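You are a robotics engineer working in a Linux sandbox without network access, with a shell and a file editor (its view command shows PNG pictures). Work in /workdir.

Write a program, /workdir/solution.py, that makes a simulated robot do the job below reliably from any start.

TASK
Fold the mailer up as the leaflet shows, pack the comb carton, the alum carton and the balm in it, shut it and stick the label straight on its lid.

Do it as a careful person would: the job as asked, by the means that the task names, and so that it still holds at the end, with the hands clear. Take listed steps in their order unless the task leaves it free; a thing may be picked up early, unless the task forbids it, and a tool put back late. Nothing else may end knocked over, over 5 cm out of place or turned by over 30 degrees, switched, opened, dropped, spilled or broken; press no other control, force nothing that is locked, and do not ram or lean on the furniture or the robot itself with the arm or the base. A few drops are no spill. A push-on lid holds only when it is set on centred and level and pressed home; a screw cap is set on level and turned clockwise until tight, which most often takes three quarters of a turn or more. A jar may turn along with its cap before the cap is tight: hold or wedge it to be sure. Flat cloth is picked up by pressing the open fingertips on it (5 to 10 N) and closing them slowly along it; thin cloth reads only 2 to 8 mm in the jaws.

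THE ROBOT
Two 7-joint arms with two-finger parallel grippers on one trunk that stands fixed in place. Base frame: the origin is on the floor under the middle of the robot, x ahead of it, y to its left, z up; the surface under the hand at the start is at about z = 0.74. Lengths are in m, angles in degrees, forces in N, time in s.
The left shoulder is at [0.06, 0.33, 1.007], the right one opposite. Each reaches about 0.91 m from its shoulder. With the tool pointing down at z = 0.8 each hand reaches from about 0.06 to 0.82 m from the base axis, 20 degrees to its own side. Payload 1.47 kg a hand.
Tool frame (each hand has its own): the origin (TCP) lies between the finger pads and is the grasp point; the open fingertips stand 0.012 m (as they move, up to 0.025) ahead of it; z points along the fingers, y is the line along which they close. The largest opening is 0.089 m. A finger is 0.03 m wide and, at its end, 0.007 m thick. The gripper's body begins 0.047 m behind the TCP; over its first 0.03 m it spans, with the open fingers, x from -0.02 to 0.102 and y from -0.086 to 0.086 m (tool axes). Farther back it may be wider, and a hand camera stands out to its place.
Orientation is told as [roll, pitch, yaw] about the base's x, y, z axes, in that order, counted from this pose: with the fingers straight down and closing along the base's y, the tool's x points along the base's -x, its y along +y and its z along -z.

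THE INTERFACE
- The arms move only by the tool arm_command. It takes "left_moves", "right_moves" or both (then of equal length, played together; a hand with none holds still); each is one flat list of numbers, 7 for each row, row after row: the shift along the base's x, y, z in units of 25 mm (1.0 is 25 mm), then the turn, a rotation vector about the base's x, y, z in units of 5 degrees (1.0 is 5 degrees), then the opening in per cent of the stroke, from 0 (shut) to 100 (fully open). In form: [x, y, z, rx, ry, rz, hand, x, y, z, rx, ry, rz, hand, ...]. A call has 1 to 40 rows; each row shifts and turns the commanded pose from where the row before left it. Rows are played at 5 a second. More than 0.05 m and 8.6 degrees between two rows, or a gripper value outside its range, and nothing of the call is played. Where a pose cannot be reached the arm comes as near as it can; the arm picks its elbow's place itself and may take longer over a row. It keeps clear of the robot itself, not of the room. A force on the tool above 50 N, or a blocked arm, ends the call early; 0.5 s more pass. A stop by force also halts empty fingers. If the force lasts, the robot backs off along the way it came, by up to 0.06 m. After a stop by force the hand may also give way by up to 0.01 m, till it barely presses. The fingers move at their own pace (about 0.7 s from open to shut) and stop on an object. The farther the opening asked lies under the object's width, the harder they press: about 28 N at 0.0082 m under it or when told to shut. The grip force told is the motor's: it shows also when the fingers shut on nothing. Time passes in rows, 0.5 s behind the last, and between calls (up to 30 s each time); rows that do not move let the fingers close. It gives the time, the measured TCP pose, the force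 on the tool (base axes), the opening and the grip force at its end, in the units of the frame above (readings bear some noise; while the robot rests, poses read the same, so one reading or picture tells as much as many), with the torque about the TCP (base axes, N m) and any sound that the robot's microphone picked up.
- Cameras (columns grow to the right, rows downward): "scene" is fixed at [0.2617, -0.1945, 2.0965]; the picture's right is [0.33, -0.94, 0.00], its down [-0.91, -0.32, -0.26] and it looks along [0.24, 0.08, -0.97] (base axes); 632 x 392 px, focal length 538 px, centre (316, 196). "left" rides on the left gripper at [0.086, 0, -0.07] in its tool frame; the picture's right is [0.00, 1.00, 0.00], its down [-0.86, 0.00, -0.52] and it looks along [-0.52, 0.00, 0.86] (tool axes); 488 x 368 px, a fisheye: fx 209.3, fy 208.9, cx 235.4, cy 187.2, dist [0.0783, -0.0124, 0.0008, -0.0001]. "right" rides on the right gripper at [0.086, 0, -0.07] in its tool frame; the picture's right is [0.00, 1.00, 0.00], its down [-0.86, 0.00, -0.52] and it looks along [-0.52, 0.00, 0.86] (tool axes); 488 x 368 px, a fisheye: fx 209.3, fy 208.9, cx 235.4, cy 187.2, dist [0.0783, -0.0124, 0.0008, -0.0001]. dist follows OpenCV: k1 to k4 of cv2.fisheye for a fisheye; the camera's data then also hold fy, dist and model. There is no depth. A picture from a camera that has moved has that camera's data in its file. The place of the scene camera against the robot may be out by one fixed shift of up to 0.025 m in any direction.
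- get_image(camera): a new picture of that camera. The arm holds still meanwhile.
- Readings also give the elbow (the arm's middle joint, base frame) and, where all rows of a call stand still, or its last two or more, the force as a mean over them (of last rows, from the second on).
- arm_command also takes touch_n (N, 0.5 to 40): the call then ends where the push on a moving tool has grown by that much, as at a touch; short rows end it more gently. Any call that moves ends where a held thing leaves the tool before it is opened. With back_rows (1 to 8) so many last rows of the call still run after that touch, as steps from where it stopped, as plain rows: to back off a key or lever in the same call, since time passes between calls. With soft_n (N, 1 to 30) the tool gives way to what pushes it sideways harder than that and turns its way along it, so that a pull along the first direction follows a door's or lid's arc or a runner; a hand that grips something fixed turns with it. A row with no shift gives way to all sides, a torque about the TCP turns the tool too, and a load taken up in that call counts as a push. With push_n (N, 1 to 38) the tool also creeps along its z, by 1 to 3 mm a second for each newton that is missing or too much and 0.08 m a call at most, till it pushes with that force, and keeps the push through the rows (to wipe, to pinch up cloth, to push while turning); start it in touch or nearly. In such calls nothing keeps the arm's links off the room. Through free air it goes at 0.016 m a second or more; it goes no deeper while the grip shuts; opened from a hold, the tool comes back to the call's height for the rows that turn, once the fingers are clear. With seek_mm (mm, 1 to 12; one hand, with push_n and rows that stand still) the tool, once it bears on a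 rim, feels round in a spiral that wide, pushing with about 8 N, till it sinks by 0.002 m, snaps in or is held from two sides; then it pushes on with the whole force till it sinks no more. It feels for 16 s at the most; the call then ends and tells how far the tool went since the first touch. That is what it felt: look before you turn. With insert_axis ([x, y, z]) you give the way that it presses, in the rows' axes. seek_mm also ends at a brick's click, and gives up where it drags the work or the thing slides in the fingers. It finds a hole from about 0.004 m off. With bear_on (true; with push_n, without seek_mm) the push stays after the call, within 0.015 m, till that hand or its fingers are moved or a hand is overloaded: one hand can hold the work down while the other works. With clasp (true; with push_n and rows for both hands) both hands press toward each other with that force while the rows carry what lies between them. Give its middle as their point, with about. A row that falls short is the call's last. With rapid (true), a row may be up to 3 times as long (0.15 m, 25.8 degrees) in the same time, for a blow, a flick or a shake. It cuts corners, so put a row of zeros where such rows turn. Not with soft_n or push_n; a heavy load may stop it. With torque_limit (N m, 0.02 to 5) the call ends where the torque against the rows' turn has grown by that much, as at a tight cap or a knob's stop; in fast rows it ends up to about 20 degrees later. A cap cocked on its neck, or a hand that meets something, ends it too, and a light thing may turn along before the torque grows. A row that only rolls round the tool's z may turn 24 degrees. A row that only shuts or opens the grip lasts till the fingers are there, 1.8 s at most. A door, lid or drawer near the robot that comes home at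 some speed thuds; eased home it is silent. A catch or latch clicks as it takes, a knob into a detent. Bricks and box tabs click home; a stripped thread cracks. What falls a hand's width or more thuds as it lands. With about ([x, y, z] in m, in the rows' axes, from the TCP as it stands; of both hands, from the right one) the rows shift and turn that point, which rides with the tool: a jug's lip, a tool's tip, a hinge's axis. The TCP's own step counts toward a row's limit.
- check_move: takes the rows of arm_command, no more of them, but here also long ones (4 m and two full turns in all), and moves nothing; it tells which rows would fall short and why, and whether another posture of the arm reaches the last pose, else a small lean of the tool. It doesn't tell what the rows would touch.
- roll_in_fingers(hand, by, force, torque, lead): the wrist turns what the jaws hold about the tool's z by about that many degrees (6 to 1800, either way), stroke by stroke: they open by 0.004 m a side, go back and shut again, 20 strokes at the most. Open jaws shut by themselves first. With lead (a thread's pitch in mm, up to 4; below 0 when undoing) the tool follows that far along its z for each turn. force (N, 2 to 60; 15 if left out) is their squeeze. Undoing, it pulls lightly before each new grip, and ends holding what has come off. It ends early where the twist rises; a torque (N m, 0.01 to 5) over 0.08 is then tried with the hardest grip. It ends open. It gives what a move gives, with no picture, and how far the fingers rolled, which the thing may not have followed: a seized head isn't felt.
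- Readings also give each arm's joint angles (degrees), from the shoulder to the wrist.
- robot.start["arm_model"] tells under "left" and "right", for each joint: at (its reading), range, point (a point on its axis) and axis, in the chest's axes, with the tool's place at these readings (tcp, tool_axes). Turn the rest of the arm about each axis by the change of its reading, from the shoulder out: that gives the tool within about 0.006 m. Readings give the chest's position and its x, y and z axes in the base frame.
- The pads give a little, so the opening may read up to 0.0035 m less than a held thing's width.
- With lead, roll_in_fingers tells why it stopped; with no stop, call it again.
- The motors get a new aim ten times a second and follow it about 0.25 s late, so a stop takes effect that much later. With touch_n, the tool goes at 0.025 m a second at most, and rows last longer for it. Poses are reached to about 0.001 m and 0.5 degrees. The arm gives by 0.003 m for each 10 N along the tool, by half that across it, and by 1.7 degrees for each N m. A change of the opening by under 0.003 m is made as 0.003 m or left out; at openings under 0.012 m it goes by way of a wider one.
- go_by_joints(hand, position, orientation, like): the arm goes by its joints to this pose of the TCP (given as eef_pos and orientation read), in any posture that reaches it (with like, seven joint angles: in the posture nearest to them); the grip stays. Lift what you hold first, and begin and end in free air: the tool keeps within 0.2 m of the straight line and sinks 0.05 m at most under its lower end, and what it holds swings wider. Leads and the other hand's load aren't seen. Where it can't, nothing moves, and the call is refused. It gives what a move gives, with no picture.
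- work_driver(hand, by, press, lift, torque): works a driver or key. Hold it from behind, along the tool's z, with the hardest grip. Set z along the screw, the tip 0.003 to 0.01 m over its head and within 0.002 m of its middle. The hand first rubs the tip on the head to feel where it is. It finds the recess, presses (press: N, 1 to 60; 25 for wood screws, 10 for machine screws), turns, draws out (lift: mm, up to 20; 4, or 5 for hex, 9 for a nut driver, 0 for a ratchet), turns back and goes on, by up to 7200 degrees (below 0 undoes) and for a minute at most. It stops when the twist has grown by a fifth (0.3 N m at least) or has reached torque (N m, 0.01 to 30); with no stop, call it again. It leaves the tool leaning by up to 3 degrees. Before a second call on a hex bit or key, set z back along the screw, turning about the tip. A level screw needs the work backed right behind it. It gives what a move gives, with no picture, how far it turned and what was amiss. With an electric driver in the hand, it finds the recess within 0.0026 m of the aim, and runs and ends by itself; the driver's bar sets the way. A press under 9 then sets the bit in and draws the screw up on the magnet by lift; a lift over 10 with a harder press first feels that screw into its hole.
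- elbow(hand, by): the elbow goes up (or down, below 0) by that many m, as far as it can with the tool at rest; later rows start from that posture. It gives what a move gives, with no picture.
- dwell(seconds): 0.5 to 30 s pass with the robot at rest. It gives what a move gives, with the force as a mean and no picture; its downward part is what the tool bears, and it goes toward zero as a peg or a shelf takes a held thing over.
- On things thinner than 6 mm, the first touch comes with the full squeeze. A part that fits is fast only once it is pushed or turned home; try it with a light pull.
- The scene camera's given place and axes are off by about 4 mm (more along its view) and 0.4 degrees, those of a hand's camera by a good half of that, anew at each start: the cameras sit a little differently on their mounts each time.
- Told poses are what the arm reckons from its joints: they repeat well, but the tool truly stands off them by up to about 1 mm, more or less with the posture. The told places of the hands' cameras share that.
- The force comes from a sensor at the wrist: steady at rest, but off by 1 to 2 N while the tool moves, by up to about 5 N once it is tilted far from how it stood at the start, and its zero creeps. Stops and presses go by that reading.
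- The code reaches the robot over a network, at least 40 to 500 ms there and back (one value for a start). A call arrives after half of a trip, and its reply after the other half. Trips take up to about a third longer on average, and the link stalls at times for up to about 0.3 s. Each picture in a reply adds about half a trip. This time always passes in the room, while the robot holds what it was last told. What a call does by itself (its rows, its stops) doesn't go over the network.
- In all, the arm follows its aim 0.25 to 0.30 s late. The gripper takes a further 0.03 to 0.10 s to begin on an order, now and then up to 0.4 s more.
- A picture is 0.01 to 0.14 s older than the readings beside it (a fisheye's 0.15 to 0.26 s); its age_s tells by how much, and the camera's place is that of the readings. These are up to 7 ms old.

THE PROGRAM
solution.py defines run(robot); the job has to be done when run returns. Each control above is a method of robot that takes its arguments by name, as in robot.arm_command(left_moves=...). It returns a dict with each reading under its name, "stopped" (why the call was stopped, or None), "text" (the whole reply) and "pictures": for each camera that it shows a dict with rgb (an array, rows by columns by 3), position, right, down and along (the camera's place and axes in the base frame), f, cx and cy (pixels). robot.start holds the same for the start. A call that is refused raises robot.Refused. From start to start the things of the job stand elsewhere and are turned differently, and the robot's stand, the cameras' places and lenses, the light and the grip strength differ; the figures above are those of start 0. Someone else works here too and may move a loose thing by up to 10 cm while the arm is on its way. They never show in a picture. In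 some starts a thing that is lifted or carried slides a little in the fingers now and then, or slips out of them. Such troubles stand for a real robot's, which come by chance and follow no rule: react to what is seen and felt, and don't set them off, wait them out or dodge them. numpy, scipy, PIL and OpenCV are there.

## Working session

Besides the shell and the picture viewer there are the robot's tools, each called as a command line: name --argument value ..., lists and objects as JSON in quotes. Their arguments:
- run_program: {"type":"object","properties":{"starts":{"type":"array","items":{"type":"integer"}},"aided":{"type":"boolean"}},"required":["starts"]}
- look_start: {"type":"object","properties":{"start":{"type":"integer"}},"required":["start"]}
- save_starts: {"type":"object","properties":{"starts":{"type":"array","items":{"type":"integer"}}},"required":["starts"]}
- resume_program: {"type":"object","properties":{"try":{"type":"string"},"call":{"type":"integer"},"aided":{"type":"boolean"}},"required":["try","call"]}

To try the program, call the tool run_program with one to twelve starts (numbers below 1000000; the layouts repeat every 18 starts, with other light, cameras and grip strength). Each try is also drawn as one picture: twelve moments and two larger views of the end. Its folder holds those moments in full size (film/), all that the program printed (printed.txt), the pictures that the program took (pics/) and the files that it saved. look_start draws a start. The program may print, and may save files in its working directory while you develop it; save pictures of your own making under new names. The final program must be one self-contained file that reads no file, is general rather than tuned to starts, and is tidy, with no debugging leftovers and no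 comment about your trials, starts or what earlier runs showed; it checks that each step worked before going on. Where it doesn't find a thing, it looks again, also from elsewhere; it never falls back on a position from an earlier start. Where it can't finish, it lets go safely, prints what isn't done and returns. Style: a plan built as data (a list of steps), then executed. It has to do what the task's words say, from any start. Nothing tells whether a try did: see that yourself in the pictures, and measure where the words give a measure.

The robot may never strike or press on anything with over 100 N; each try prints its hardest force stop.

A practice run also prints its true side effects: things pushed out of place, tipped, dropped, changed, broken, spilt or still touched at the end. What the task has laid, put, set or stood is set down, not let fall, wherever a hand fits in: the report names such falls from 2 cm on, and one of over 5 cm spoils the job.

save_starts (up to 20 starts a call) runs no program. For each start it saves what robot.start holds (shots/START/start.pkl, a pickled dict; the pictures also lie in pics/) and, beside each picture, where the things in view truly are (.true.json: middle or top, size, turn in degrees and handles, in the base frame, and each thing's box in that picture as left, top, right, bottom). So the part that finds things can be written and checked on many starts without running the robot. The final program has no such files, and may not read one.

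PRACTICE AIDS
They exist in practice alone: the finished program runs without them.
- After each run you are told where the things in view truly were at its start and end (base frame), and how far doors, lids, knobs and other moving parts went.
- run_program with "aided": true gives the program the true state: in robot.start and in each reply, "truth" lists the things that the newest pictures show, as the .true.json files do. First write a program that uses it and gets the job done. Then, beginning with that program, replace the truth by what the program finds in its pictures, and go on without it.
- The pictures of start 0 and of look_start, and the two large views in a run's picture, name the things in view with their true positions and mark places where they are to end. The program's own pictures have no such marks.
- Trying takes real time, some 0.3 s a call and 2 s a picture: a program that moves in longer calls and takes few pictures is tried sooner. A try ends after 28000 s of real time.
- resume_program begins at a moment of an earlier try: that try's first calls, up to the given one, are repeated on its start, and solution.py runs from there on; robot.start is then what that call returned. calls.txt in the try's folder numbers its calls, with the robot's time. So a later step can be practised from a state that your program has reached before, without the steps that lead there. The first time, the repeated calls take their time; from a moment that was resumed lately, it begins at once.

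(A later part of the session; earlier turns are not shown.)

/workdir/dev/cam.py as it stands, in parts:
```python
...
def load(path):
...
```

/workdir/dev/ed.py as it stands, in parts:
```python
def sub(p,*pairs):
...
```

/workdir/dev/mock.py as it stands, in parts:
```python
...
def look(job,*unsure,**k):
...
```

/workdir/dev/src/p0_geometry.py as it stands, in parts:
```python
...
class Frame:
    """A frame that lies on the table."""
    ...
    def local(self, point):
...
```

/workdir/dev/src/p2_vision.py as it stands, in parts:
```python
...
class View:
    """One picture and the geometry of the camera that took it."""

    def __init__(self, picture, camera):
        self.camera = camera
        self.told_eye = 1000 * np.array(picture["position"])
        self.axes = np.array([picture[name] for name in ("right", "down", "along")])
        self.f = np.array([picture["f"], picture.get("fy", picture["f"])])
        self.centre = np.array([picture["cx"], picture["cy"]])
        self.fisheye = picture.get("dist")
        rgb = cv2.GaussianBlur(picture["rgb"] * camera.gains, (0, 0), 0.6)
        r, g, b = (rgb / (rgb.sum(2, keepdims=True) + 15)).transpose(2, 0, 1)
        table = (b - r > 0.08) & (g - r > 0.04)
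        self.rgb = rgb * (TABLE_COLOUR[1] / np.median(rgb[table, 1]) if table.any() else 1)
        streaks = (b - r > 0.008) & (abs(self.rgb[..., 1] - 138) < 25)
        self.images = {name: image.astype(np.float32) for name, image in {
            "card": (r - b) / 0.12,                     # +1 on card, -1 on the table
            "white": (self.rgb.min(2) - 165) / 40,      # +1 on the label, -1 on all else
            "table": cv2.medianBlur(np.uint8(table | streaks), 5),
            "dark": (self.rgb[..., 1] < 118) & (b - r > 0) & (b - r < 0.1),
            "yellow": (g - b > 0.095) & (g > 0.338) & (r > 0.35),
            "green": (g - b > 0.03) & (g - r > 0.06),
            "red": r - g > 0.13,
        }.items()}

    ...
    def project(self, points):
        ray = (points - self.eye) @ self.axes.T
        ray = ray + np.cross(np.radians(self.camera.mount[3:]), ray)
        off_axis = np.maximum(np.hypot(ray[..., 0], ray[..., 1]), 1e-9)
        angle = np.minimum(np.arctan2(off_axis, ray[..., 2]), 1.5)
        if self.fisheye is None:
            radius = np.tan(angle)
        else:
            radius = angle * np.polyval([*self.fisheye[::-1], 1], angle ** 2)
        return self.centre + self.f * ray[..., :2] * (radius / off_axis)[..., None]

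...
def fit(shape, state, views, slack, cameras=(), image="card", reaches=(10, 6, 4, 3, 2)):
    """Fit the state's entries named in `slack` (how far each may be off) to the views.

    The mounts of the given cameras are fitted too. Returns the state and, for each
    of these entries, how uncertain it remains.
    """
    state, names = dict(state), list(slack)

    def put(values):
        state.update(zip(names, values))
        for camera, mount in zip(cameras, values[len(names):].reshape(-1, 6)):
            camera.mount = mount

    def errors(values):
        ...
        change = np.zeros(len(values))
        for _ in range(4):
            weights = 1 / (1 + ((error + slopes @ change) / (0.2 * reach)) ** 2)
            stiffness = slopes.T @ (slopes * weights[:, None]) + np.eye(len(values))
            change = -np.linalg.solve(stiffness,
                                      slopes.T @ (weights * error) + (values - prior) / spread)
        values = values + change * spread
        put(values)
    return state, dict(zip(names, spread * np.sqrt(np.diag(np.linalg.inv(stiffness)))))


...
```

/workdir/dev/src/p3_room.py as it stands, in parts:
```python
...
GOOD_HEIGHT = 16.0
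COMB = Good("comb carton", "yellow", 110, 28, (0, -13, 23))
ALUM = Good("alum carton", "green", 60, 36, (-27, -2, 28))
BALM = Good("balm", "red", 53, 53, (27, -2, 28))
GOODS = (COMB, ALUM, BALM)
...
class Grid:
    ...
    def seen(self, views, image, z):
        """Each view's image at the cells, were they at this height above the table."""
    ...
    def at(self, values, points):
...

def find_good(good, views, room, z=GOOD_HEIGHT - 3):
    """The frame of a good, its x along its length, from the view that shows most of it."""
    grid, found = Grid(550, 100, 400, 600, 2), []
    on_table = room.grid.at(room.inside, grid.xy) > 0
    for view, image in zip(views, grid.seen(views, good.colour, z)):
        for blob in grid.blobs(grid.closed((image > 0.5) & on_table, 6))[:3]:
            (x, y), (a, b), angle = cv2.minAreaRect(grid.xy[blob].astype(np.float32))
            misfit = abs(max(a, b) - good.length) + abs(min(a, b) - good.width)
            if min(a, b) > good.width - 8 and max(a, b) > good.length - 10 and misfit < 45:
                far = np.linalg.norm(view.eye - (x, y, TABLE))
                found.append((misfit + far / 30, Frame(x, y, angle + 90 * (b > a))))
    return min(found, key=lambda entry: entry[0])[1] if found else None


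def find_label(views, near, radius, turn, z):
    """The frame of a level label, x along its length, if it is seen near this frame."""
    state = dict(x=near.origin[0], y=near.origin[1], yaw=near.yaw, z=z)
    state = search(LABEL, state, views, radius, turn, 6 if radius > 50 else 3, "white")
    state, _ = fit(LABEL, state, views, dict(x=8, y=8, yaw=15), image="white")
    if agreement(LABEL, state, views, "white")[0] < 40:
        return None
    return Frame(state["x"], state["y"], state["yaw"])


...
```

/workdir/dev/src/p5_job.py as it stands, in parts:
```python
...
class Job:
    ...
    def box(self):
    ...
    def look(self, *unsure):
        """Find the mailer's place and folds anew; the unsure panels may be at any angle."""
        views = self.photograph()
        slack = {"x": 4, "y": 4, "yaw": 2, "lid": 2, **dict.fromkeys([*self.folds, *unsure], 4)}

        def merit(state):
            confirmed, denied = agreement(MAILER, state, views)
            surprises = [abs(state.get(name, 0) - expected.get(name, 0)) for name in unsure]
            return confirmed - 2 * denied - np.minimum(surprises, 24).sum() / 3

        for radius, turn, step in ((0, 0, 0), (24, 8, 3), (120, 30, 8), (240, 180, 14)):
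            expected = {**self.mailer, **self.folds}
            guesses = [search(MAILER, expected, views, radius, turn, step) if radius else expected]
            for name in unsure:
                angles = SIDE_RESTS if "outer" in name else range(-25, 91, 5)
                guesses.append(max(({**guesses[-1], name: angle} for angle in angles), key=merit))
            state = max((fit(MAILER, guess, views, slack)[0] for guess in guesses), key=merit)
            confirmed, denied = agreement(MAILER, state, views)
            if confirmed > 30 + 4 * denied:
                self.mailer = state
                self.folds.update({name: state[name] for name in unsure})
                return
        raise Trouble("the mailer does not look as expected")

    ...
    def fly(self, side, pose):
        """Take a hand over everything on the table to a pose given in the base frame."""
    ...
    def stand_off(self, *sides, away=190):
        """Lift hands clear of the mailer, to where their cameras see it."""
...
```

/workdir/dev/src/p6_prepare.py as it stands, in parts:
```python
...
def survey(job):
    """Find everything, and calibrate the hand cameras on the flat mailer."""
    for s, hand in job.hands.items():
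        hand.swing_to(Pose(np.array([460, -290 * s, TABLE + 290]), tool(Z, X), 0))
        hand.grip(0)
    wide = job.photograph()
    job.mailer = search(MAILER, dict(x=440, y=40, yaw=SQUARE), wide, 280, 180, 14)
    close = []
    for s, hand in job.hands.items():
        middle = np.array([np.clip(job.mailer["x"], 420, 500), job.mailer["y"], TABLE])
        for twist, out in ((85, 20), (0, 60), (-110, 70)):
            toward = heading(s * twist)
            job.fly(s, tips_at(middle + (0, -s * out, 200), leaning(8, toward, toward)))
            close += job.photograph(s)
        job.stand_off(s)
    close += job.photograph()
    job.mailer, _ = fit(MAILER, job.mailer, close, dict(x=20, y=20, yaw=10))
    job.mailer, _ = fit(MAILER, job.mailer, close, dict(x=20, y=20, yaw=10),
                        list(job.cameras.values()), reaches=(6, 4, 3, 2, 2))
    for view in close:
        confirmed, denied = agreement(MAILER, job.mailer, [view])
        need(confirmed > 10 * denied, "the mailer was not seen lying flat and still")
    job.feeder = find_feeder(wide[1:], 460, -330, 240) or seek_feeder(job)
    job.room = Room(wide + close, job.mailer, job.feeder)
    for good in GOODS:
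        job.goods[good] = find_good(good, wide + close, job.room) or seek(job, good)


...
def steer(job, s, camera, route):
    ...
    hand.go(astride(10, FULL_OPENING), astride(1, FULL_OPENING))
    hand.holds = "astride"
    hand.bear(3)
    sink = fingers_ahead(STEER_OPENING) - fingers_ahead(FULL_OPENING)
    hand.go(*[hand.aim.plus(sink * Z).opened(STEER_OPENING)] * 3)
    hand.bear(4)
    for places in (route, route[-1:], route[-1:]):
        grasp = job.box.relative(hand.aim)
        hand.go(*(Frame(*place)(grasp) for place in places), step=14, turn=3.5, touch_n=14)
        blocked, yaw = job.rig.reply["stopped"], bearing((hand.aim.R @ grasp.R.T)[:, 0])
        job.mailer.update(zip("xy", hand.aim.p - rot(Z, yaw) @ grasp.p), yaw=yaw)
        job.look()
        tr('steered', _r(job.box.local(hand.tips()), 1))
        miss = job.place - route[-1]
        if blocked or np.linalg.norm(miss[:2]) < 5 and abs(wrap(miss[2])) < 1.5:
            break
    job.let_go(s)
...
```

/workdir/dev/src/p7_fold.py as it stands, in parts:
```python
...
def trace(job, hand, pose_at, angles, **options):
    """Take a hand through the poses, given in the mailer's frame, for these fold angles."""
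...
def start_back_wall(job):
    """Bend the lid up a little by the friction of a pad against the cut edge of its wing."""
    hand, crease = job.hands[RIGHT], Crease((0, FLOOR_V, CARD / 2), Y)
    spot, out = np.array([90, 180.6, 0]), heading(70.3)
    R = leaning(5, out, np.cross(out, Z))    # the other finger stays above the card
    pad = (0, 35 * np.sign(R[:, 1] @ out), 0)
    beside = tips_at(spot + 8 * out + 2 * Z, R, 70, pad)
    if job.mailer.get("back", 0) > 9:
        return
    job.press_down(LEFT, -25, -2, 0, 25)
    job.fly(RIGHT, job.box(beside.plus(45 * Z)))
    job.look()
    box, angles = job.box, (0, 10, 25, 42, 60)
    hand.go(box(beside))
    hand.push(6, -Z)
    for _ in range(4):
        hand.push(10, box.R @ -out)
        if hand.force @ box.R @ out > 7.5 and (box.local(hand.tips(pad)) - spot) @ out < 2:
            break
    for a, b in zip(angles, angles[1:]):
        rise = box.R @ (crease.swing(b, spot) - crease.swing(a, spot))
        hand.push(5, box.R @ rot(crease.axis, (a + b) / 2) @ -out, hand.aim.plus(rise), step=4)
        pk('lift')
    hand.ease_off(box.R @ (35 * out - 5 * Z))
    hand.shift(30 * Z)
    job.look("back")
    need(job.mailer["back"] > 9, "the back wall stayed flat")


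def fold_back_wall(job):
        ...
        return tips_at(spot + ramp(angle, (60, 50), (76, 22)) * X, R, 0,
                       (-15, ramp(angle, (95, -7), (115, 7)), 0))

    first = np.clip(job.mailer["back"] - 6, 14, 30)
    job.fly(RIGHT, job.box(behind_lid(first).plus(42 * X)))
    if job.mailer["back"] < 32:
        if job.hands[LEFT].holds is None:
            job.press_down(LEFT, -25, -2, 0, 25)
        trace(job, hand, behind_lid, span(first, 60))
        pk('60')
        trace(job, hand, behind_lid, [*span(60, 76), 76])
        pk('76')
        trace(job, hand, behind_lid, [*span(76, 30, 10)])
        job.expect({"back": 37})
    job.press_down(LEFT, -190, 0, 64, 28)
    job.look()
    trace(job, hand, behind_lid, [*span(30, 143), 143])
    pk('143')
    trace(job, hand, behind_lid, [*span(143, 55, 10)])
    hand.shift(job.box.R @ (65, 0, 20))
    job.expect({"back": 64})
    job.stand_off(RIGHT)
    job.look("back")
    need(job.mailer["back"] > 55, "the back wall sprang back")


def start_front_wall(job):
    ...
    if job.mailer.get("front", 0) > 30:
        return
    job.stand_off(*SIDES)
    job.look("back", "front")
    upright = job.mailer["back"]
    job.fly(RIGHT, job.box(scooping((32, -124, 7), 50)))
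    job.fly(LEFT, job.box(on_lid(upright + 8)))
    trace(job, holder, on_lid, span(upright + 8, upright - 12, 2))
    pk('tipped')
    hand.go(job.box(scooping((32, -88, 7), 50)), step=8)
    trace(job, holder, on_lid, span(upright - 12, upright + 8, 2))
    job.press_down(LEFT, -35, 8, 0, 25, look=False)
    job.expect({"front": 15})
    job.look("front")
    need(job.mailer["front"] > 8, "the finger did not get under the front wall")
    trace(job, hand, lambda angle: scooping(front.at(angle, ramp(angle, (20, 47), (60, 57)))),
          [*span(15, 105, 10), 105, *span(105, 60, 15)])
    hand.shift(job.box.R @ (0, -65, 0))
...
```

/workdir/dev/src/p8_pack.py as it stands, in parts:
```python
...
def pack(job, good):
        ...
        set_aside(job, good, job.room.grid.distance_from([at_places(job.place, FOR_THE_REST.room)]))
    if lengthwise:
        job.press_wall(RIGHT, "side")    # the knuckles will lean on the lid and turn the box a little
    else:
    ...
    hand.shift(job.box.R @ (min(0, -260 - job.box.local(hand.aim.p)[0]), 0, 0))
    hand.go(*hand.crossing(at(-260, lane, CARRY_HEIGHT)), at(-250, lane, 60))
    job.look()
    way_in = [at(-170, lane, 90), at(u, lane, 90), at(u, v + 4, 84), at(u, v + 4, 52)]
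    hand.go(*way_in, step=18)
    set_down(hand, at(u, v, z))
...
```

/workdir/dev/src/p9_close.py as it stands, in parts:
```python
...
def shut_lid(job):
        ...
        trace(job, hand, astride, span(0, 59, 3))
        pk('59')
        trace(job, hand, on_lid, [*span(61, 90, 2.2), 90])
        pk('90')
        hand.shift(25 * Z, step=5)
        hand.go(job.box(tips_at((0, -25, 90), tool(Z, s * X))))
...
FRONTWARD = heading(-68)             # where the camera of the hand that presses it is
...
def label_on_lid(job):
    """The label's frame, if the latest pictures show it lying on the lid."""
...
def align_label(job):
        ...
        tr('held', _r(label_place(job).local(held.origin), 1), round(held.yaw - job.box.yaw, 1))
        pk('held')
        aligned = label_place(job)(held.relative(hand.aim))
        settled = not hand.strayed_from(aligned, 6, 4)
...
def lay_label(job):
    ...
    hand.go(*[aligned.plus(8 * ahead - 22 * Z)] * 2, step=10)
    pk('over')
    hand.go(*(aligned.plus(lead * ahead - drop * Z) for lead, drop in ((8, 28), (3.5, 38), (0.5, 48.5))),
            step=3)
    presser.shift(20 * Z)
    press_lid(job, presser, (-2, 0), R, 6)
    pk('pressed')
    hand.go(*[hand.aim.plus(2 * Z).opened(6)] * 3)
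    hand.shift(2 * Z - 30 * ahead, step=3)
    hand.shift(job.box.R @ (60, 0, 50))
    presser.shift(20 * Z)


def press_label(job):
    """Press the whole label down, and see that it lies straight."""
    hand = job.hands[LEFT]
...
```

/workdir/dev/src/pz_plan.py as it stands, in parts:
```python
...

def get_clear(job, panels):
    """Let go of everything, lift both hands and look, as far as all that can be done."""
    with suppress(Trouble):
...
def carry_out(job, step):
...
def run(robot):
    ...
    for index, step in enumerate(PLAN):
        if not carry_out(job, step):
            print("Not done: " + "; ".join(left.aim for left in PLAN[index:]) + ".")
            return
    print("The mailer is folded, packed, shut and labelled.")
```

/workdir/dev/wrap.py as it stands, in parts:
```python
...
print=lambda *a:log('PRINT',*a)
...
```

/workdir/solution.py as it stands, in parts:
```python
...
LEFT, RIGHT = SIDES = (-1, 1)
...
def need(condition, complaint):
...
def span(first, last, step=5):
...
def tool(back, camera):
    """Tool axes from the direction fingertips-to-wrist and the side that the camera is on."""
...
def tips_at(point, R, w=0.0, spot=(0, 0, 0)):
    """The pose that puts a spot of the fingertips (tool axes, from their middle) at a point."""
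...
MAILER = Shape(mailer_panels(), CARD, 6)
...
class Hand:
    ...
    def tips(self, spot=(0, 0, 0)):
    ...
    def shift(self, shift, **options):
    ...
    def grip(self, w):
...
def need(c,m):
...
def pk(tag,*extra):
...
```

```bash
cd /workdir/runs; for r in 063_* 067_*; do awk -v r=$r '/<7 bring/{exit} /stop .*as much|steer [-1]|stop .*left the tool|aside/{ s=$0; gsub(/stopped in row /,"r",s); gsub(/: the force on.*/," TOUCH",s); gsub(/: the held.*/," LEFT",s); gsub(/ hand/,"",s); gsub(/  +/," ",s); gsub(/via \[[^]]*\] /,"",s); printf "%s;", s} END{print ""}' $r/log.txt | sed "s/^/$r /" | cut -c1-900; done
```

```text
063_start18  aside comb carton [556,302]; stop 83 r1 (left) TOUCH; aside alum carton [452,370]; stop 97 r3 (right) LEFT; steer 1 1 to [450,0,-90] got [453,-1,-90]; stop 182 r1 (left) LEFT; steer -1 -1 to [540,0,-90] got [537,0,-91]; stop 272 r1 (left) LEFT; steer 1 1 to [465,0,-90] got [465,1,-90];
063_start19  stop 50 r1 (left) TOUCH; aside alum carton [344,454]; aside balm [496,334]; stop 77 r3 (left) LEFT; steer -1 -1 to [320,0,-90] got [319,0,-90]; stop 161 r1 (left) LEFT; stop 173 r3 (left) LEFT; stop 175 r20 (left) TOUCH; steer -1 -1 to [450,0,-90] got [340,0,-91]; stop 196 r19 (left) TOUCH; steer -1 -1 to [450,0,-90] got [361,-1,-92]; stop 216 r20 (left) LEFT; stop 217 r2 (left) TOUCH; steer -1 -1 to [450,0,-90] got [416,0,-91]; stop 288 r1 (left) LEFT; steer -1 -1 to [420,5,-90] got [421,5,-89];
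063_start21  aside alum carton [368,378]; aside balm [456,358]; stop 85 r21 (left) TOUCH; steer -1 -1 to [310,50,270] got [345,103,-93]; stop 105 r3 (left) LEFT; steer -1 -1 to [310,50,-90] got [313,49,-90]; stop 185 r1 (left) LEFT; stop 198 r5 (left) TOUCH; steer -1 -1 to [455,40,-90] got [331,49,-91]; steer -1 -1 to [455,40,-90] got [455,39,-90]; stop 295 r1 (left) LEFT; stop 310 r3 (right) LEFT; steer 1 -1 to [405,75,-90] got [409,74,-91];
063_start22  aside comb carton [400,306]; stop 62 r1 (left) LEFT; aside alum carton [568,258]; stop 90 r1 (left) TOUCH; NEED 90 the fingers did not get down beside the balm < clear_the_way:1133 g:1892 set_aside:1487 pick_up:1457; stop 108 r3 (right) LEFT; steer 1 -1 to [440,0,270] got [441,0,-90]; stop 195 r1 (left) LEFT; steer -1 -1 to [480,0,-90] got [480,-1,-91]; stop 283 r1 (left) LEFT; steer 1 -1 to [465,10,-90] got [464,10,-90];
063_start23  aside comb carton [420,422]; stop 65 r1 (left) TOUCH; aside alum carton [324,498]; stop 80 r1 (left) TOUCH; aside balm [528,382]; stop 97 r31 (left) TOUCH; steer -1 -1 to [405,100,270] got [392,115,-93]; stop 116 r3 (left) LEFT; steer -1 -1 to [405,100,-90] got [405,99,-91]; stop 198 r1 (left) LEFT; steer -1 -1 to [505,65,-90] got [471,67,-101]; steer -1 -1 to [505,65,-90] got [504,63,-90]; stop 319 r1 (left) LEFT; steer 1 1 to [495,110,-90] got [497,106,-90];
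063_start25  stop 50 r1 (left) TOUCH; aside balm [432,274]; steer -1 -1 to [360,-5,-90] got [362,-4,-90]; stop 145 r1 (left) LEFT; stop 159 r4 (left) TOUCH; steer -1 -1 to [480,0,-90] got [363,-4,-90]; steer -1 -1 to [480,0,-90] got [482,0,-90]; stop 256 r1 (left) LEFT; steer -1 -1 to [450,-10,-90] got [451,-11,-90];
063_start26  stop 50 r1 (left) TOUCH; aside alum carton [404,362]; steer 1 -1 to [305,100,-90] got [304,99,-90]; stop 142 r1 (left) LEFT; aside comb carton [568,290]; stop 172 r3 (right) LEFT; steer 1 -1 to [440,30,-90] got [441,30,-90]; stop 253 r1 (left) LEFT; steer -1 -1 to [390,30,-90] got [394,28,-89];
063_start28  steer -1 -1 to [380,-25,-90] got [375,-24,-92]; stop 134 r1 (left) LEFT; stop 153 r5 (right) TOUCH; steer 1 -1 to [480,0,-90] got [390,-21,-91]; stop 174 r21 (right) TOUCH; steer 1 -1 to [480,0,-90] got [441,-8,-88]; stop 195 r3 (right) LEFT; steer 1 -1 to [480,0,-90] got [481,1,-90]; stop 274 r1 (left) LEFT; steer 1 -1 to [465,10,-90] got [466,10,-91];
063_start29  stop 50 r1 (left) TOUCH; aside alum carton [372,330]; stop 65 r1 (left) TOUCH; aside balm [464,330]; steer -1 -1 to [435,40,-90] got [433,38,-91]; stop 163 r1 (left) LEFT; steer -1 -1 to [475,20,-90] got [473,21,-90]; stop 257 r1 (left) LEFT; steer 1 -1 to [465,55,-90] got [467,55,-90];
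063_start30  aside comb carton [528,474]; steer 1 -1 to [375,60,-90] got [376,59,-90]; stop 149 r1 (left) LEFT; steer -1 -1 to [480,50,-90] got [479,50,-90]; stop 247 r1 (left) LEFT; steer 1 -1 to [465,75,-90] got [466,75,-90];
063_start31  aside comb carton [592,270]; stop 65 r1 (left) TOUCH; aside alum carton [508,358]; steer 1 1 to [360,45,-90] got [360,45,-90]; stop 165 r1 (left) LEFT; stop 178 r4 (left) LEFT; steer -1 -1 to [480,0,-90] got [480,0,-90]; stop 256 r1 (left) LEFT; steer -1 -1 to [445,0,-90] got [445,0,-90];
063_start34  steer -1 -1 to [390,95,-90] got [390,95,-90]; stop 131 r1 (left) LEFT; stop 153 r2 (left) LEFT; steer -1 -1 to [495,80,-90] got [489,78,-93]; steer 1 1 to [495,80,-90] got [493,82,-90]; stop 240 r1 (left) LEFT; stop 276 r1 (left) LEFT; stop 289 r3 (right) LEFT; steer 1 1 to [465,120,-90] got [466,121,-90];
067_start36  aside comb carton [556,302]; stop 83 r1 (left) TOUCH; aside alum carton [448,354]; stop 97 r3 (right) LEFT; stop 99 r8 (right) TOUCH; steer 1 1 to [450,0,-90] got [500,-64,-93]; steer 1 1 to [450,0,-90] got [454,-1,-91]; stop 203 r1 (left) LEFT; steer -1 -1 to [535,0,-90] got [535,0,-90]; stop 296 r1 (left) LEFT; steer 1 1 to [465,0,-90] got [468,1,-91];
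067_start38  aside balm [496,354]; steer -1 -1 to [295,30,-90] got [293,30,-91]; stop 144 r1 (left) LEFT; stop 160 r6 (right) TOUCH; steer 1 -1 to [440,60,-90] got [323,39,-89]; stop 179 r3 (right) LEFT; steer 1 -1 to [440,60,-90] got [440,60,-90]; stop 259 r1 (left) LEFT; steer 1 -1 to [395,90,-90] got [394,90,-90];
067_start39  stop 48 r5 (left) LEFT; stop 67 r1 (left) TOUCH; aside alum carton [368,378]; stop 82 r1 (left) TOUCH; aside balm [340,466]; steer -1 -1 to [305,50,270] got [307,52,-89]; stop 176 r1 (left) LEFT; steer 1 -1 to [455,50,-90] got [455,50,-90]; stop 272 r1 (left) LEFT; steer 1 -1 to [405,75,-90] got [409,74,-91];
067_start41  aside comb carton [416,422]; aside alum carton [320,502]; aside balm [524,382]; stop 94 r3 (left) LEFT; stop 97 r20 (left) TOUCH; steer -1 -1 to [405,100,270] got [398,134,122]; stop 118 r3 (left) LEFT; steer -1 -1 to [405,100,270] got [404,98,-90]; stop 204 r1 (left) LEFT; steer -1 -1 to [505,65,-90] got [506,65,-90]; stop 297 r1 (left) LEFT; steer 1 1 to [495,110,-90] got [495,109,-90];
067_start42  steer -1 -1 to [315,-10,-90] got [315,-12,-91]; stop 130 r1 (left) LEFT; stop 144 r3 (right) LEFT; stop 146 r5 (right) TOUCH; steer 1 -1 to [450,20,-90] got [338,-4,-90]; stop 164 r3 (right) LEFT; stop 166 r6 (right) TOUCH; steer 1 -1 to [450,20,-90] got [359,2,-89]; stop 186 r3 (right) LEFT; stop 191 r4 (right) TOUCH; steer 1 -1 to [450,20,-90] got [364,5,-88]; stop 211 r1 (left) TOUCH; aside balm [420,294]; stop 227 r3 (right) LEFT; stop 230 r4 (right) LEFT; stop 231 r3 (right) TOUCH; steer 1 -1 to [450,20,-90] got [374,11,-83]; stop 251 r4 (right) TOUCH; steer 1 1 to [450,20,-90] got [381,13,-84]; stop 277 r9 (right) TOUCH; steer 1 1 to [450,20,-90] got [410,16,-87]; steer 1 1 to [450,20,-90] got [449,21,-89]; stop 375 r1 (left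) LEFT; stop 394 r1 (left) LEFT; steer -1 -1 to [405,-5,-90] got [407,-6,-90];
067_start44  aside alum carton [404,362]; stop 66 r24 (right) TOUCH; steer 1 -1 to [305,90,-90] got [307,89,-92]; stop 143 r1 (left) LEFT; aside comb carton [568,286]; stop 173 r3 (right) LEFT; stop 175 r6 (right) TOUCH; steer 1 -1 to [440,20,-90] got [321,83,-89]; stop 199 r3 (left) TOUCH; steer -1 -1 to [440,20,-90] got [326,79,-89]; stop 219 r5 (left) TOUCH; steer -1 -1 to [440,20,-90] got [343,72,-90]; steer -1 -1 to [440,20,-90] got [441,19,-90]; stop 318 r1 (left) LEFT; stop 332 r3 (right) LEFT; steer 1 -1 to [400,55,-90] got [402,56,-91];
067_start45  stop 50 r1 (left) TOUCH; aside alum carton [456,374]; steer 1 -1 to [305,40,-90] got [305,40,-90]; stop 146 r1 (left) LEFT; stop 162 r3 (right) TOUCH; steer 1 -1 to [440,75,-90] got [313,43,-91]; steer 1 -1 to [440,75,-90] got [441,74,-90]; stop 259 r1 (left) LEFT; steer 1 -1 to [395,100,-90] got [393,98,-90];
067_start48  aside comb carton [528,474]; stop 62 r3 (left) LEFT; steer -1 -1 to [370,55,-90] got [370,53,-91]; stop 141 r1 (left) LEFT; stop 153 r3 (left) LEFT; stop 158 r3 (left) TOUCH; steer -1 -1 to [480,50,-90] got [371,54,-92]; stop 180 r7 (left) TOUCH; steer -1 -1 to [480,50,-90] got [387,52,-93]; steer -1 -1 to [480,50,-90] got [481,49,-90]; stop 278 r1 (left) LEFT; steer 1 -1 to [465,80,-90] got [469,78,-90];
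067_start50  aside comb carton [628,354]; stop 67 r3 (left) LEFT; stop 88 r1 (left) TOUCH; aside alum carton [388,278]; steer -1 -1 to [425,0,-90] got [424,-1,-91]; stop 184 r1 (left) LEFT; steer -1 -1 to [480,0,-90] got [483,0,-89]; stop 276 r1 (left) LEFT; steer -1 -1 to [465,0,-90] got [468,-1,-89];
067_start51  stop 54 r1 (left) TOUCH; aside balm [428,274]; stop 68 r3 (right) LEFT; stop 72 r4 (right) TOUCH; steer 1 1 to [440,0,-90] got [503,-60,-125]; steer 1 1 to [440,0,-90] got [440,1,-90]; stop 175 r1 (left) LEFT; steer 1 1 to [485,0,-90] got [485,0,-90]; stop 269 r1 (left) LEFT; aside alum carton [548,274]; steer -1 -1 to [465,0,-90] got [467,-1,-90];
067_start52  steer -1 -1 to [395,95,-90] got [395,93,-90]; stop 134 r1 (left) LEFT; steer -1 -1 to [495,80,-90] got [495,79,-90]; stop 226 r1 (left) LEFT; steer 1 1 to [465,120,-90] got [466,120,-91];
067_start53  aside balm [420,274]; steer -1 -1 to [440,0,-90] got [441,-1,-90]; stop 146 r1 (left) LEFT; stop 161 r14 (right) LEFT; steer 1 1 to [490,0,-90] got [491,1,-90]; stop 241 r1 (left) LEFT; steer 1 1 to [465,0,-90] got [465,1,-90];
```

```bash
cd /workdir/dev && cat > s/t.py <<'EOF'
from dv import *
import pickle,glob,sys
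for d in sorted(glob.glob('/workdir/runs/067_*')):
    D=pickle.load(open(glob.glob(d+'/**/dev.pkl',recursive=True)[0],'rb'))
    n0,n1=D['states'][18][0],D['states'][22][0]
    last={}
    for L in D['looks']:
        if n0<L['n']<n1-25 and 'mailer' in L['T']:
            m=L['T']['mailer']; B=Frame(m['centre'][0]*1000,m['centre'][1]*1000,m['yaw'])
            for k in ('comb carton','alum carton','balm'):
                if k in L['T']:
                    t=L['T'][k]; last[k]=f"{k[:4]} {np.round(B.local(np.array(t['centre'])*1000)).astype(int).tolist()} y{(t['yaw']-m['yaw']+90)%180-90:.0f} t{t['tilt']}"
    print(d[-7:],*[last.get(k,'-') for k in ('comb carton','alum carton','balm')],sep=' | ')
EOF
./py s/t.py; grep -h "gap\|held \[" ../runs/067_*/log.txt | cut -c1-100; grep -h "PK 90" ../runs/067_*/log.txt | cut -c1-130
```

```text
start36 | comb [-3, -14, 11] y-3 t0 | alum [-28, -3, 26] y89 t0 | balm [32, 16, 20] y-11 t24
start38 | comb [-2, -16, 11] y-2 t0 | alum [-25, -2, 26] y89 t0 | balm [38, 16, 19] y-82 t23
start39 | comb [-1, -22, 11] y1 t0 | alum [-26, 12, 20] y-90 t19 | balm [33, 16, 18] y-43 t20
start41 | comb [-2, -15, 11] y-5 t0 | alum [-26, -1, 26] y88 t0 | balm [40, 15, 19] y76 t22
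start42 | comb [-2, -13, 11] y-3 t0 | alum [-26, 0, 26] y-90 t0 | balm [30, -2, 26] y64 t0
start44 | comb [0, -13, 11] y-3 t0 | alum [-26, -2, 26] y89 t0 | balm [29, -5, 26] y-17 t0
start45 | comb [0, -13, 11] y-2 t0 | alum [-27, -5, 26] y-90 t0 | balm [28, -3, 26] y-39 t0
start48 | comb [2, -16, 11] y0 t0 | alum [-22, 11, 21] y-90 t22 | balm [26, -4, 26] y42 t0
start50 | comb [1, -13, 11] y-3 t0 | alum [-26, 1, 26] y89 t0 | balm [29, -5, 26] y18 t0
start51 | comb [-3, -13, 11] y-3 t0 | alum [-27, -4, 26] y89 t0 | balm [29, -6, 26] y53 t0
start52 | comb [0, -13, 11] y0 t0 | alum [-27, -1, 26] y89 t0 | balm [28, -3, 26] y-16 t0
start53 | comb [-4, -13, 11] y-4 t0 | alum [-29, -1, 26] y89 t0 | balm [34, 15, 19] y4 t23
  751 gap -2.2 L[-2,-3,8] R[1,-1,16] [470,4,-91] err [-0.7,1.5,-0.3] l=92/-3 tf=88/64
  780 held [-0.1,-2.0,0.0] 1.7  [472,4,-91] err [0.9,1.4,-0.4]
  709 gap -2.1 L[-2,-3,9] R[2,-1,15] [400,96,-91] err [0.5,0.6,-0.7] l=92/-4 tf=88/64 rlw=98/101
  738 held [-0.6,-1.4,0.0] 0.3  [399,96,-90] err [0.2,0.7,-0.2]
  728 gap -1.9 L[-3,-3,8] R[2,0,16] [419,83,-92] err [-0.1,1.3,-0.3] l=92/-3 tf=88/61
  774 gap -1.8 L[-2,-2,8] R[0,-2,16] [500,99,-92] err [-0.7,-0.9,-0.4] l=92/-1 tf=88/62 rlw=95/102
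  803 held [3.8,1.4,0.0] -0.3  [501,100,-91] err [-0.1,-0.1,0.5]
  833 gap -1.8 L[-1,-1,17] R[1,-1,9] [415,-2,-92] err [-0.9,-1.9,0.2] l=92/-2 tf=88/59
  862 held [1.9,1.0,0.0] 0.8  [415,-1,-92] err [-0.8,-0.9,-0.2]
  772 gap -2.0 L[-2,-2,9] R[1,0,15] [406,59,-95] err [0.4,-0.2,-0.8] l=92/-4 tf=88/62
  801 held [-0.7,2.1,0.0] 0.5  [406,58,-94] err [0.1,-1.0,-0.4]
  707 gap -1.6 L[-2,-2,10] R[0,-1,14] [397,103,-93] err [-0.0,-1.3,-0.5] l=92/-4 tf=88/66
  736 held [-3.4,2.0,0.0] 0.2  [396,102,-92] err [-0.8,-1.9,0.0]
  769 gap -1.9 L[-1,-3,8] R[1,-1,14] [483,80,-92] err [0.9,1.2,0.1] l=92/-3 tf=88/62
  798 held [-0.2,0.8,0.0] 0.0  [484,80,-91] err [1.8,1.0,0.7]
  729 gap -2.0 L[-1,-1,8] R[1,-1,14] [470,3,-92] err [-1.1,0.1,-0.5] l=92/-3 tf=88/63
  758 held [1.2,2.6,0.0] 0.9  [469,2,-92] err [-1.5,-0.6,-0.7]
  743 gap -1.8 L[0,-1,15] R[2,-1,9] [468,-3,-93] err [-1.8,-1.4,0.2] l=92/-2 tf=88/59
  772 held [2.4,2.2,0.0] 0.5  [469,-3,-93] err [-1.2,-0.6,-0.9] l=92/87
  770 gap -2.3 L[-2,-3,9] R[1,0,14] [473,114,-95] err [-0.1,-1.0,-0.4] l=92/-5 tf=88/60
  799 held [1.7,1.9,0.0] 0.1  [472,115,-95] err [-1.1,0.1,0.2]
  695 gap -1.6 L[-2,-2,8] R[1,-1,16] [471,5,-93] err [-1.1,1.7,0.1] l=92/-3 tf=88/65
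  724 held [-0.2,-0.8,0.0] 0.6  [472,4,-93] err [-0.4,0.9,0.0] l=92/85
   744 PK 90 bw=91 l=87 tf=93 llw=94 rlw=101 off [1,1,0] L[0.6,1.8,3.1] R[1.3,-1.8,15.7]
   702 PK 90 bw=91 l=87 tf=93 llw=102 rlw=98 off [1,-1,1] L[-0.3,1.4,3.2] R[1.8,-1.4,14.8]
   722 PK 90 bw=91 l=86 tf=93 llw=94 rlw=95 off [1,0,0] L[0.1,1.9,3.4] R[1.4,-1.3,15.9]
   768 PK 90 bw=91 l=87 tf=93 llw=102 rlw=95 off [-1,1,0] L[-0.4,0.2,4.1] R[0.6,-1.8,15.9]
   825 PK 90 bw=91 l=88 tf=92 llw=94 rlw=101 off [-2,1,0] L[-1.0,-2.0,17.6] R[-0.5,1.3,3.6]
   765 PK 90 bw=91 l=86 tf=94 llw=95 rlw=101 off [0,0,1] L[0.3,1.2,3.8] R[0.4,-0.3,15.1]
   700 PK 90 bw=91 l=87 tf=93 llw=101 rlw=95 off [-1,0,1] L[0.4,2.4,3.5] R[0.9,-1.0,14.0]
   763 PK 90 bw=91 l=88 tf=92 llw=101 rlw=94 off [1,-1,0] L[-0.1,0.1,3.3] R[1.5,-1.1,14.2]
   721 PK 90 bw=91 l=86 tf=93 llw=94 rlw=101 off [0,1,1] L[-0.5,1.8,3.9] R[1.5,-1.1,14.0]
   735 PK 90 bw=91 l=88 tf=92 llw=101 rlw=101 off [-1,2,1] L[-0.5,-1.8,15.1] R[-0.2,1.3,3.1]
   763 PK 90 bw=91 l=87 tf=93 llw=101 rlw=101 off [-1,0,0] L[0.6,1.7,3.9] R[1.9,-0.7,14.8]
   688 PK 90 bw=91 l=87 tf=93 llw=94 rlw=101 off [3,0,0] L[1.1,0.8,4.2] R[1.8,-1.6,15.7]
```

```bash
cd /workdir/dev && cp -r src old/src_ctx10 && cat > s/e.py <<'EOF'
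from ed import *
sub('p6_prepare.py','touch_n=14','touch_n=24',
 'job.mailer, _ = fit(MAILER, job.mailer, close, dict(x=20, y=20, yaw=10))','job.mailer = fit(MAILER, job.mailer, close, dict(x=20, y=20, yaw=10))',
 '''job.mailer, _ = fit(MAILER, job.mailer, close, dict(x=20, y=20, yaw=10),
                        list''','''job.mailer = fit(MAILER, job.mailer, close, dict(x=20, y=20, yaw=10),
                     list''')
sub('p5_job.py','fit(MAILER, guess, views, slack)[0] for','fit(MAILER, guess, views, slack) for')
sub('p3_room.py','state, _ = fit(','state = fit(','(-27, -2, 28)','(-27, -3, 28)','(27, -2, 28)','(27, -5, 28)',
 'def find_good(good, views, room, z=GOOD_HEIGHT - 3):','def find_good(good, views, room):','grid.seen(views, good.colour, z)','grid.seen(views, good.colour, GOOD_HEIGHT - 3)')
sub('p2_vision.py','''    The mounts of the given cameras are fitted too. Returns the state and, for each
    of these entries, how uncertain it remains.
''','''    The mounts of the given cameras are fitted too.
''','    return state, dict(zip(names, spread * np.sqrt(np.diag(np.linalg.inv(stiffness)))))','    return state',
'''        if self.fisheye is None:
            radius = np.tan(angle)
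        else:
            radius = angle * np.polyval([*self.fisheye[::-1], 1], angle ** 2)
''','''        radius = angle * np.polyval([*self.fisheye[::-1], 1], angle ** 2)
''','picture.get("fy", picture["f"])','picture["fy"]','picture.get("dist")','picture["dist"]',
'"""One picture and the geometry of the camera that took it."""','"""One picture and the geometry of the hand camera that took it."""')
sub('p8_pack.py','''at(-250, lane, 60))
    job.look()
''','''at(-250, lane, 60))
    if not job.hands[RIGHT].holds:
        job.look()
''')
sub('p7_fold.py','''        trace(job, hand, behind_lid, span(first, 60))
        pk('60')
        trace(job, hand, behind_lid, [*span(60, 76), 76])
        pk('76')
        trace(job, hand, behind_lid, [*span(76, 30, 10)])
''','''        trace(job, hand, behind_lid, [*span(first, 60), 60, *span(60, 76), 76, 76, *span(76, 30, 10)])
''','''    trace(job, hand, behind_lid, [*span(30, 143), 143])
    pk('143')
    trace(job, hand, behind_lid, [*span(143, 55, 10)])
''','''    trace(job, hand, behind_lid, [*span(30, 143), 143])
    trace(job, hand, behind_lid, span(143, 55, 10))
''',"        pk('lift')\n","","    pk('tipped')\n","")
sub('p9_close.py',"        pk('59')\n","","        pk('90')\n","","        pk('held')\n","","    pk('over')\n","","    pk('pressed')\n","",
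'''    presser.shift(20 * Z)


def press_label(job):
    """Press the whole label down, and see that it lies straight."""
    hand = job.hands[LEFT]
    job.stand_off(RIGHT)
    if job.box.local(hand.tips())[2] > 120:
        job.fly(LEFT, job.box(tips_at((0, 0, 100), tool(Z, FRONTWARD))))
''','''    presser.shift(20 * Z)
    job.stand_off(RIGHT, LEFT)
    job.look()
    need(label_on_lid(job), "the label did not stay on the lid")


def press_label(job):
    """Press the whole label down, and see that it lies straight."""
    hand = job.hands[LEFT]
    job.fly(LEFT, job.box(tips_at((0, 0, 100), tool(Z, FRONTWARD))))
''')
sub('pz_plan.py','''def get_clear(job, panels):
''','''def leave_label(job):
    """Let go of a label that is still in the fingers, close above the lid."""
    hand = job.hands[RIGHT]
    if hand.carries:
        job.fly(RIGHT, hand.carries)
        hand.carries = None
        hand.shift(-48 * Z, step=5)
        hand.grip(8)


def get_clear(job, panels=()):
''','''        if not carry_out(job, step):
''','''        if not carry_out(job, step):
            with suppress(Trouble):
                leave_label(job)
            get_clear(job)
''')
s=open('mk').read()
s=s.replace("if sys.argv[1:]!=['final']:","if sys.argv[1:]==['final']:\n    import re; src=re.sub(r'(?m)^ *(tr|pk)\\(.*\\n','',src).rstrip()+'\\n'\nelse:")
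open('mk','w').write(s)
EOF
PYTHONPATH=. python s/e.py && ./mk final && grep -n "tr(\|pk(\|_r(" ../solution.py; wc -l ../solution.py; python -m pyflakes ../solution.py 2>&1 | head; awk 'length>110' ../solution.py; grep -n "fit(" s/relook.py dv.py mock.py mock_extra.py; sed -n 1,40p mock.py
```

```text
656:            reply = getattr(self.robot, control)(**arguments)
660:        self.clicks += "click" in str(reply.get("heard"))
1832 ../solution.py
python3.13: No module named pyflakes
"""kinematic dry run of solution.py: mock.py starts.. ; reports reach, joint limits and nearness to feeder/leaflet/other arm"""
import sys,os,pickle,json,numpy as np,runpy,traceback,collections
sys.path.insert(0,'/workdir/dev'); import geo
from scipy.spatial.transform import Rotation as Rot
import warnings,tempfile; warnings.simplefilter('ignore'); os.chdir(tempfile.mkdtemp()); G={}; exec(compile(open('/workdir/solution.py').read(),'solution.py','exec'),G)
D=np.diag([-1.,1,-1]); ARM={h:geo.Arm(h) for h in('left','right')}
class Mock:
    class Refused(Exception): pass
    def __init__(s,n):
        s.start=pickle.load(open(f'/workdir/shots/{n}/start.pkl','rb')); s.T={}; s.W=collections.OrderedDict(); s.calls=0; s.t=0; s.pics=0
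        for c in ('scene','left','right'):
            for t in json.load(open(f'/workdir/shots/{n}/pics/000_{c}.true.json'))['things']: s.T[t['name']]=t
        s.p={h:np.array(s.start[h+'_eef_pos']) for h in ARM}; s.R={h:Rot.from_euler('xyz',s.start[h+'_orientation'],degrees=True).as_matrix()@D for h in ARM}
        s.q={h:np.array(s.start[h+'_joint angles']) for h in ARM}; s.w={h:88.8 for h in ARM}; s.F={h:np.zeros(3) for h in ARM}
    def warn(s,k,v):
        f=[x.name for x in traceback.extract_stack() if x.filename=='solution.py' and x.name not in('g','go','move','call','run','carry_out','shift','<lambda>','_look2')]; k='/'.join(f[-3:])+' '+k; s.W[k]=max(s.W.get(k,-1e9),round(v))
    def caps(s,h):
        p,R,P,Ax=ARM[h].fk(s.q[h]); top=p-R[:,2]*0.247; k=P[4]+Ax[4]*np.dot(P[3]-P[4],Ax[4])*0.55
        return np.vstack([np.c_[np.linspace(a,b,6),[r]*6] for a,b,r in [(P[1],P[3],.065),(P[3],k,.06),(k,P[4],.05),(P[4],top,.058),(top,p-R[:,2]*0.15,.045)]])
    def check(s,h):
        q,e=ARM[h].ik(s.p[h],s.R[h],s.q[h],20); s.q[h]=q
        if e>1.5e-3: q,e=ARM[h].ik(s.p[h],s.R[h],q,60); s.q[h]=q
        if e>2e-3: s.warn(h[0]+' IK j'+str(np.minimum(q-ARM[h].lim[:,0],ARM[h].lim[:,1]-q).argmin()+1),e*1000)
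        C=geo.cloud(s.w[h])[0][::5]@s.R[h].T+s.p[h]*1000
        t=s.T['label']; L=G['Frame'](t['centre'][0]*1000,t['centre'][1]*1000,t['yaw']).local(C); d=np.max([abs(L[:,0])-60,abs(L[:,1]-61)-59,L[:,2]-75],0).min()
        if d<5: s.warn(h[0]+' feeder',5-d)
        job=G.get('JOB')
        if job and job.room is not None:
            for z0 in (0,50,100,150):
                k=(C[:,2]-740>=z0)&(C[:,2]-740<z0+50)&(C[:,0]>600)&(C[:,1]>-200)
                if k.any() and job.room.grid.at(job.room.clear,C[k]-np.outer(C[k,2]-740,[.55,0,0])).min()<5: s.warn(h[0]+' leaflet',z0)
        if C[:,2].min()<737: s.warn(h[0]+' table',740-C[:,2].min())
        a,c=s.caps('left'),s.caps('right'); d=1000*(np.linalg.norm(a[:,None,:3]-c[None,:,:3],axis=2)-a[:,None,3]-c[None,:,3]).min()
        if d<5: s.warn('arms',5-d)
        if job and job.mailer.get('back',0)>20 and any(f.name in('fly',) for f in traceback.extract_stack()):
            M=G['MAILER']; C=geo.cloud(s.w[h])[0][::3]@s.R[h].T+s.p[h]*1000
            for (n,R,t,f) in zip(M.panels,*M.placed(job.mailer),M.faces):
                d=(((C-t)@R)@f[:,:3].T-f[:,3]).max(1).min()
                if d<3: s.warn(f'{h[0]} hits {n}',3-d)
    def reply(s,**k):
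```

```bash
cd /workdir/dev && ./mk tries=1 && (STEPS=0,7,22,23 SHUT=1 timeout 500 python mock.py 3 4 0 9 2>&1 | cut -c1-250 | tail -30) ; ./mk final
```

```text
#3 calls 38 pics 10 rows 10 48, in run ; ok=carry_out(job,step); _cmp(job,f'<{i} {step.action.__name__} @{n0}',True) ; File "solution.py", line 1824, in carry_out ; step.action(job, *step.arguments) ; ~~~~~~~~~~~^^^^^^^^^^^^^^^^^^^^^^ ; File "solutio
#4 calls 38 pics 10 rows 10 48, in run ; ok=carry_out(job,step); _cmp(job,f'<{i} {step.action.__name__} @{n0}',True) ; File "solution.py", line 1824, in carry_out ; step.action(job, *step.arguments) ; ~~~~~~~~~~~^^^^^^^^^^^^^^^^^^^^^^ ; File "solutio
#0 calls 38 pics 10 rows 10 48, in run ; ok=carry_out(job,step); _cmp(job,f'<{i} {step.action.__name__} @{n0}',True) ; File "solution.py", line 1824, in carry_out ; step.action(job, *step.arguments) ; ~~~~~~~~~~~^^^^^^^^^^^^^^^^^^^^^^ ; File "solutio
#9 calls 38 pics 10 rows 10 48, in run ; ok=carry_out(job,step); _cmp(job,f'<{i} {step.action.__name__} @{n0}',True) ; File "solution.py", line 1824, in carry_out ; step.action(job, *step.arguments) ; ~~~~~~~~~~~^^^^^^^^^^^^^^^^^^^^^^ ; File "solutio
```

```bash
cd /workdir/dev && sed -n 40,100p mock.py | cut -c1-260; cat mock_extra.py | cut -c1-220
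```

```text
    def reply(s,**k):
        s.calls+=1; r=dict(stopped=None,text='',time=s.t,**k); job=G.get('JOB'); r['heard']='click' if any(f.name=='seat_tab' for f in traceback.extract_stack()) else None
        for h in ARM:
            w=s.w[h]; fr=[f for f in traceback.extract_stack()]; names=[f.name for f in fr]
            fs=[f for f,_ in traceback.walk_stack(sys._getframe()) if f.f_code.co_name in('pick_up','pack','set_aside')]
            if fs and h=='left' and w==0 and (job.hands[-1].carries or 'grip' in names and 'pick_up' in names): w=fs[0].f_locals['good'].width-1
            elif w==0 and ('grip_front_wall' in names or 'crease_flap' in names): w=2.5
            elif w==0 and ('roll_side' in names or 'crease_wing' in names): w=9.5
            r.update({h+'_eef_pos':s.p[h].tolist(),h+'_orientation':Rot.from_matrix(s.R[h]@D).as_euler('xyz',degrees=True).tolist(),h+'_opening':w/1000,h+'_contact_force':s.F[h].tolist(),h+'_joint angles':s.q[h].tolist(),h+'_elbow':ARM[h].fk(s.q[h])[2][3].toli
        return r
    def arm_command(s,left_moves=None,right_moves=None,push_n=None,insert_axis=None,**k):
        rows={h:np.reshape(m,(-1,7)) for h,m in(('left',left_moves),('right',right_moves)) if m}
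        for i in range(len(next(iter(rows.values())))):
            s.t+=.2
            for h,m in rows.items():
                r=m[i]; assert np.linalg.norm(r[:3])<=2.001 and np.linalg.norm(r[3:6])<=1.72 and 0<=r[6]<=100,r
                s.p[h]=s.p[h]+r[:3]*.025; s.R[h]=Rot.from_rotvec(r[3:6]*5,degrees=True).as_matrix()@s.R[h]; s.w[h]=r[6]*.888; s.F[h]=-np.array(insert_axis)*push_n if push_n else np.zeros(3)
                if np.abs(r[:6]).max()>1e-6: s.check(h)
        return s.reply()
    def go_by_joints(s,hand,position,orientation,like):
        s.p[hand]=np.array(position); s.R[hand]=Rot.from_euler('xyz',orientation,degrees=True).as_matrix()@D; s.q[hand]=ARM[hand].ik(s.p[hand],s.R[hand],like)[0]; return s.reply()
    def elbow(s,hand,by):
        d=s.p[hand]-s.R[hand][:,2]*.247-[.06,.33 if hand=='left' else -.33,0]; q=s.q[hand].copy(); q[6]+=0; q[0]=np.degrees(np.arctan2(d[1],d[0])); q[2]=0
        q,e=ARM[hand].ik(s.p[hand],s.R[hand],q)
        if e<1e-3: s.q[hand]=q
        return s.reply()
    def dwell(s,**k): return s.reply()
    def get_image(s,camera): s.pics+=1; return s.reply(pictures=s.start['pictures'])
F=lambda t:G['Frame'](t['centre'][0]*1000,t['centre'][1]*1000,t['yaw'])
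def look(job,*unsure,**k):
    for n in unsure: job.folds.setdefault(n,{'back':24,'front':17}.get(n,0))
    R.pics+=2; job.mailer.update(job.folds); job.mailer.setdefault('lid',0); job.views=job.views or []
G['Job'].look=look; G['View'].swung=lambda v,*a:v
def find_good(g,*a,**k): return G['JOB'].goods.get(g) or F(R.T[g.name])
G['find_good']=find_good; G['find_feeder']=lambda *a:F(R.T['label']); G['find_label']=lambda v,near,*a,**k:near; G['agreement']=lambda *a:(300,0)
G['Hand'].bear=lambda s,f:None; G['lies_in_box']=lambda *a:True; G['pk']=G['tr']=lambda *a:0
def search(shape,state,*a,**k):
    m=R.T['mailer']; return dict(x=m['centre'][0]*1000,y=m['centre'][1]*1000,yaw=m['yaw']) if shape is G['MAILER'] else state
G['search']=search; G['fit']=lambda shape,state,views,slack,*a,**k:(dict(state),{n:.1 for n in slack}); G['_cmp']=lambda *a,**k:0
if os.path.exists('/workdir/dev/mock_extra.py'): exec(open('/workdir/dev/mock_extra.py').read())
for n in map(int,sys.argv[1:]):
    R=Mock(n); G['_LOG'].seek(0); G['_LOG'].truncate(); G['run'](R)
    L=[l.strip() for l in open('log.txt') if not l.startswith(('==','     '))and not l.strip().startswith(('found','drag'))]
    print(f'#{n} calls {R.calls} pics {R.pics} rows {R.t*5:.0f}',' ; '.join(L).replace('mounts [0.0,0.0,0.0,0.0,0.0,0.0] [0.0,0.0,0.0,0.0,0.0,0.0] ','')[-700:]); 
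    if R.W: print('     ',', '.join(f'{k}={v}' for k,v in R.W.items()))
import glob
_Room=G['Room']
def _room(*a):
    for d in sorted(glob.glob('/workdir/runs/0[6-9]*'),reverse=True):
        if int(d.split('start')[-1])%18==n and os.path.exists(d+'/dev.pkl'):
            S=pickle.load(open(d+'/dev.pkl','rb'))['states']
            if len(S)>1:
                r=S[max(S)][1]['room']; return G['_new'](_Room,{**{k:v.astype(float)*(2 if v.dtype==np.int8 else 1) for k,v in r.items()},'grid':G['Grid'](550,0,450,750,4)})
    return _Room(*a)
G['Room']=_room
if os.environ.get('STEPS'): G['PLAN'][:]=[G['PLAN'][int(i)] for i in os.environ['STEPS'].split(',')]
if os.environ.get('PLACE'):
    def _bring(job,st): job.mailer.update(zip(('x','y','yaw'),map(float,os.environ['PLACE'].split(','))))
    G['PLAN'][:]=[s._replace(action=_bring) if s.action is G['bring_to'] else s for s in G['PLAN']]
if os.environ.get('SHUT'):
    G['PLAN'].insert(2,G['Step']('x',lambda job:job.expect({'back':90,'front':90,'lid':91,'flap':88,**{(k,s):90 for k in('front ear','back ear','wing','outer','top','inner') for s in(-1,1)}})))
_t=G['take_label']; G['tr']=lambda *a:a[0]=='label grasp' and G['log'](*a)
```

```bash
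cd /workdir/dev && sed -i "s/(dict(state),{n:.1 for n in slack})/dict(state)/" mock.py && ./mk tries=1 && (STEPS=0,7,22,23 SHUT=1 timeout 500 python mock.py 3 4 0 9 2>&1 | cut -c1-330 | tail -30) ; ./mk final
```

```text
#3 calls 124 pics 25 rows 268 stations [305,50] [455,50] [405,75] ; aside alum carton [368,370] ; aside balm [460,346] ; steer -1 -1 to [405,75,270] via [343,100,113] got [405,75,-90] ; label grasp 4 -5 ; END 124 t 54 max err ; wall 23:21 23:21 cpu 38
      lay_label/take_label/play r feeder=3
#4 calls 139 pics 26 rows 254 stations [440,0] [480,0] [465,10] ; aside comb carton [400,306] ; aside alum carton [564,262] ; aside balm [360,418] ; steer 1 -1 to [465,10,270] via [480,-1,221] got [465,10,-90] ; label grasp 20 0 ; END 139 t 51 max err ; wall 23:21 23:22 cpu 69
      lay_label/take_label/play r feeder=0
#0 calls 123 pics 25 rows 228 stations [450,0] [535,0] [465,0] ; aside comb carton [560,302] ; aside alum carton [448,346] ; steer 1 1 to [465,0,-90] via [474,-40,-92] got [465,0,-90] ; label grasp 20 30 ; END 123 t 46 max err ; wall 23:22 23:22 cpu 82
#9 calls 108 pics 24 rows 192 stations [305,40] [440,75] [395,100] ; aside alum carton [456,374] ; steer 1 -1 to [395,100,-90] via [300,112,-102] got [395,100,-90] ; label grasp 20 0 ; END 108 t 38 max err ; wall 23:22 23:22 cpu 92
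      lay_label/take_label/play r feeder=0
```

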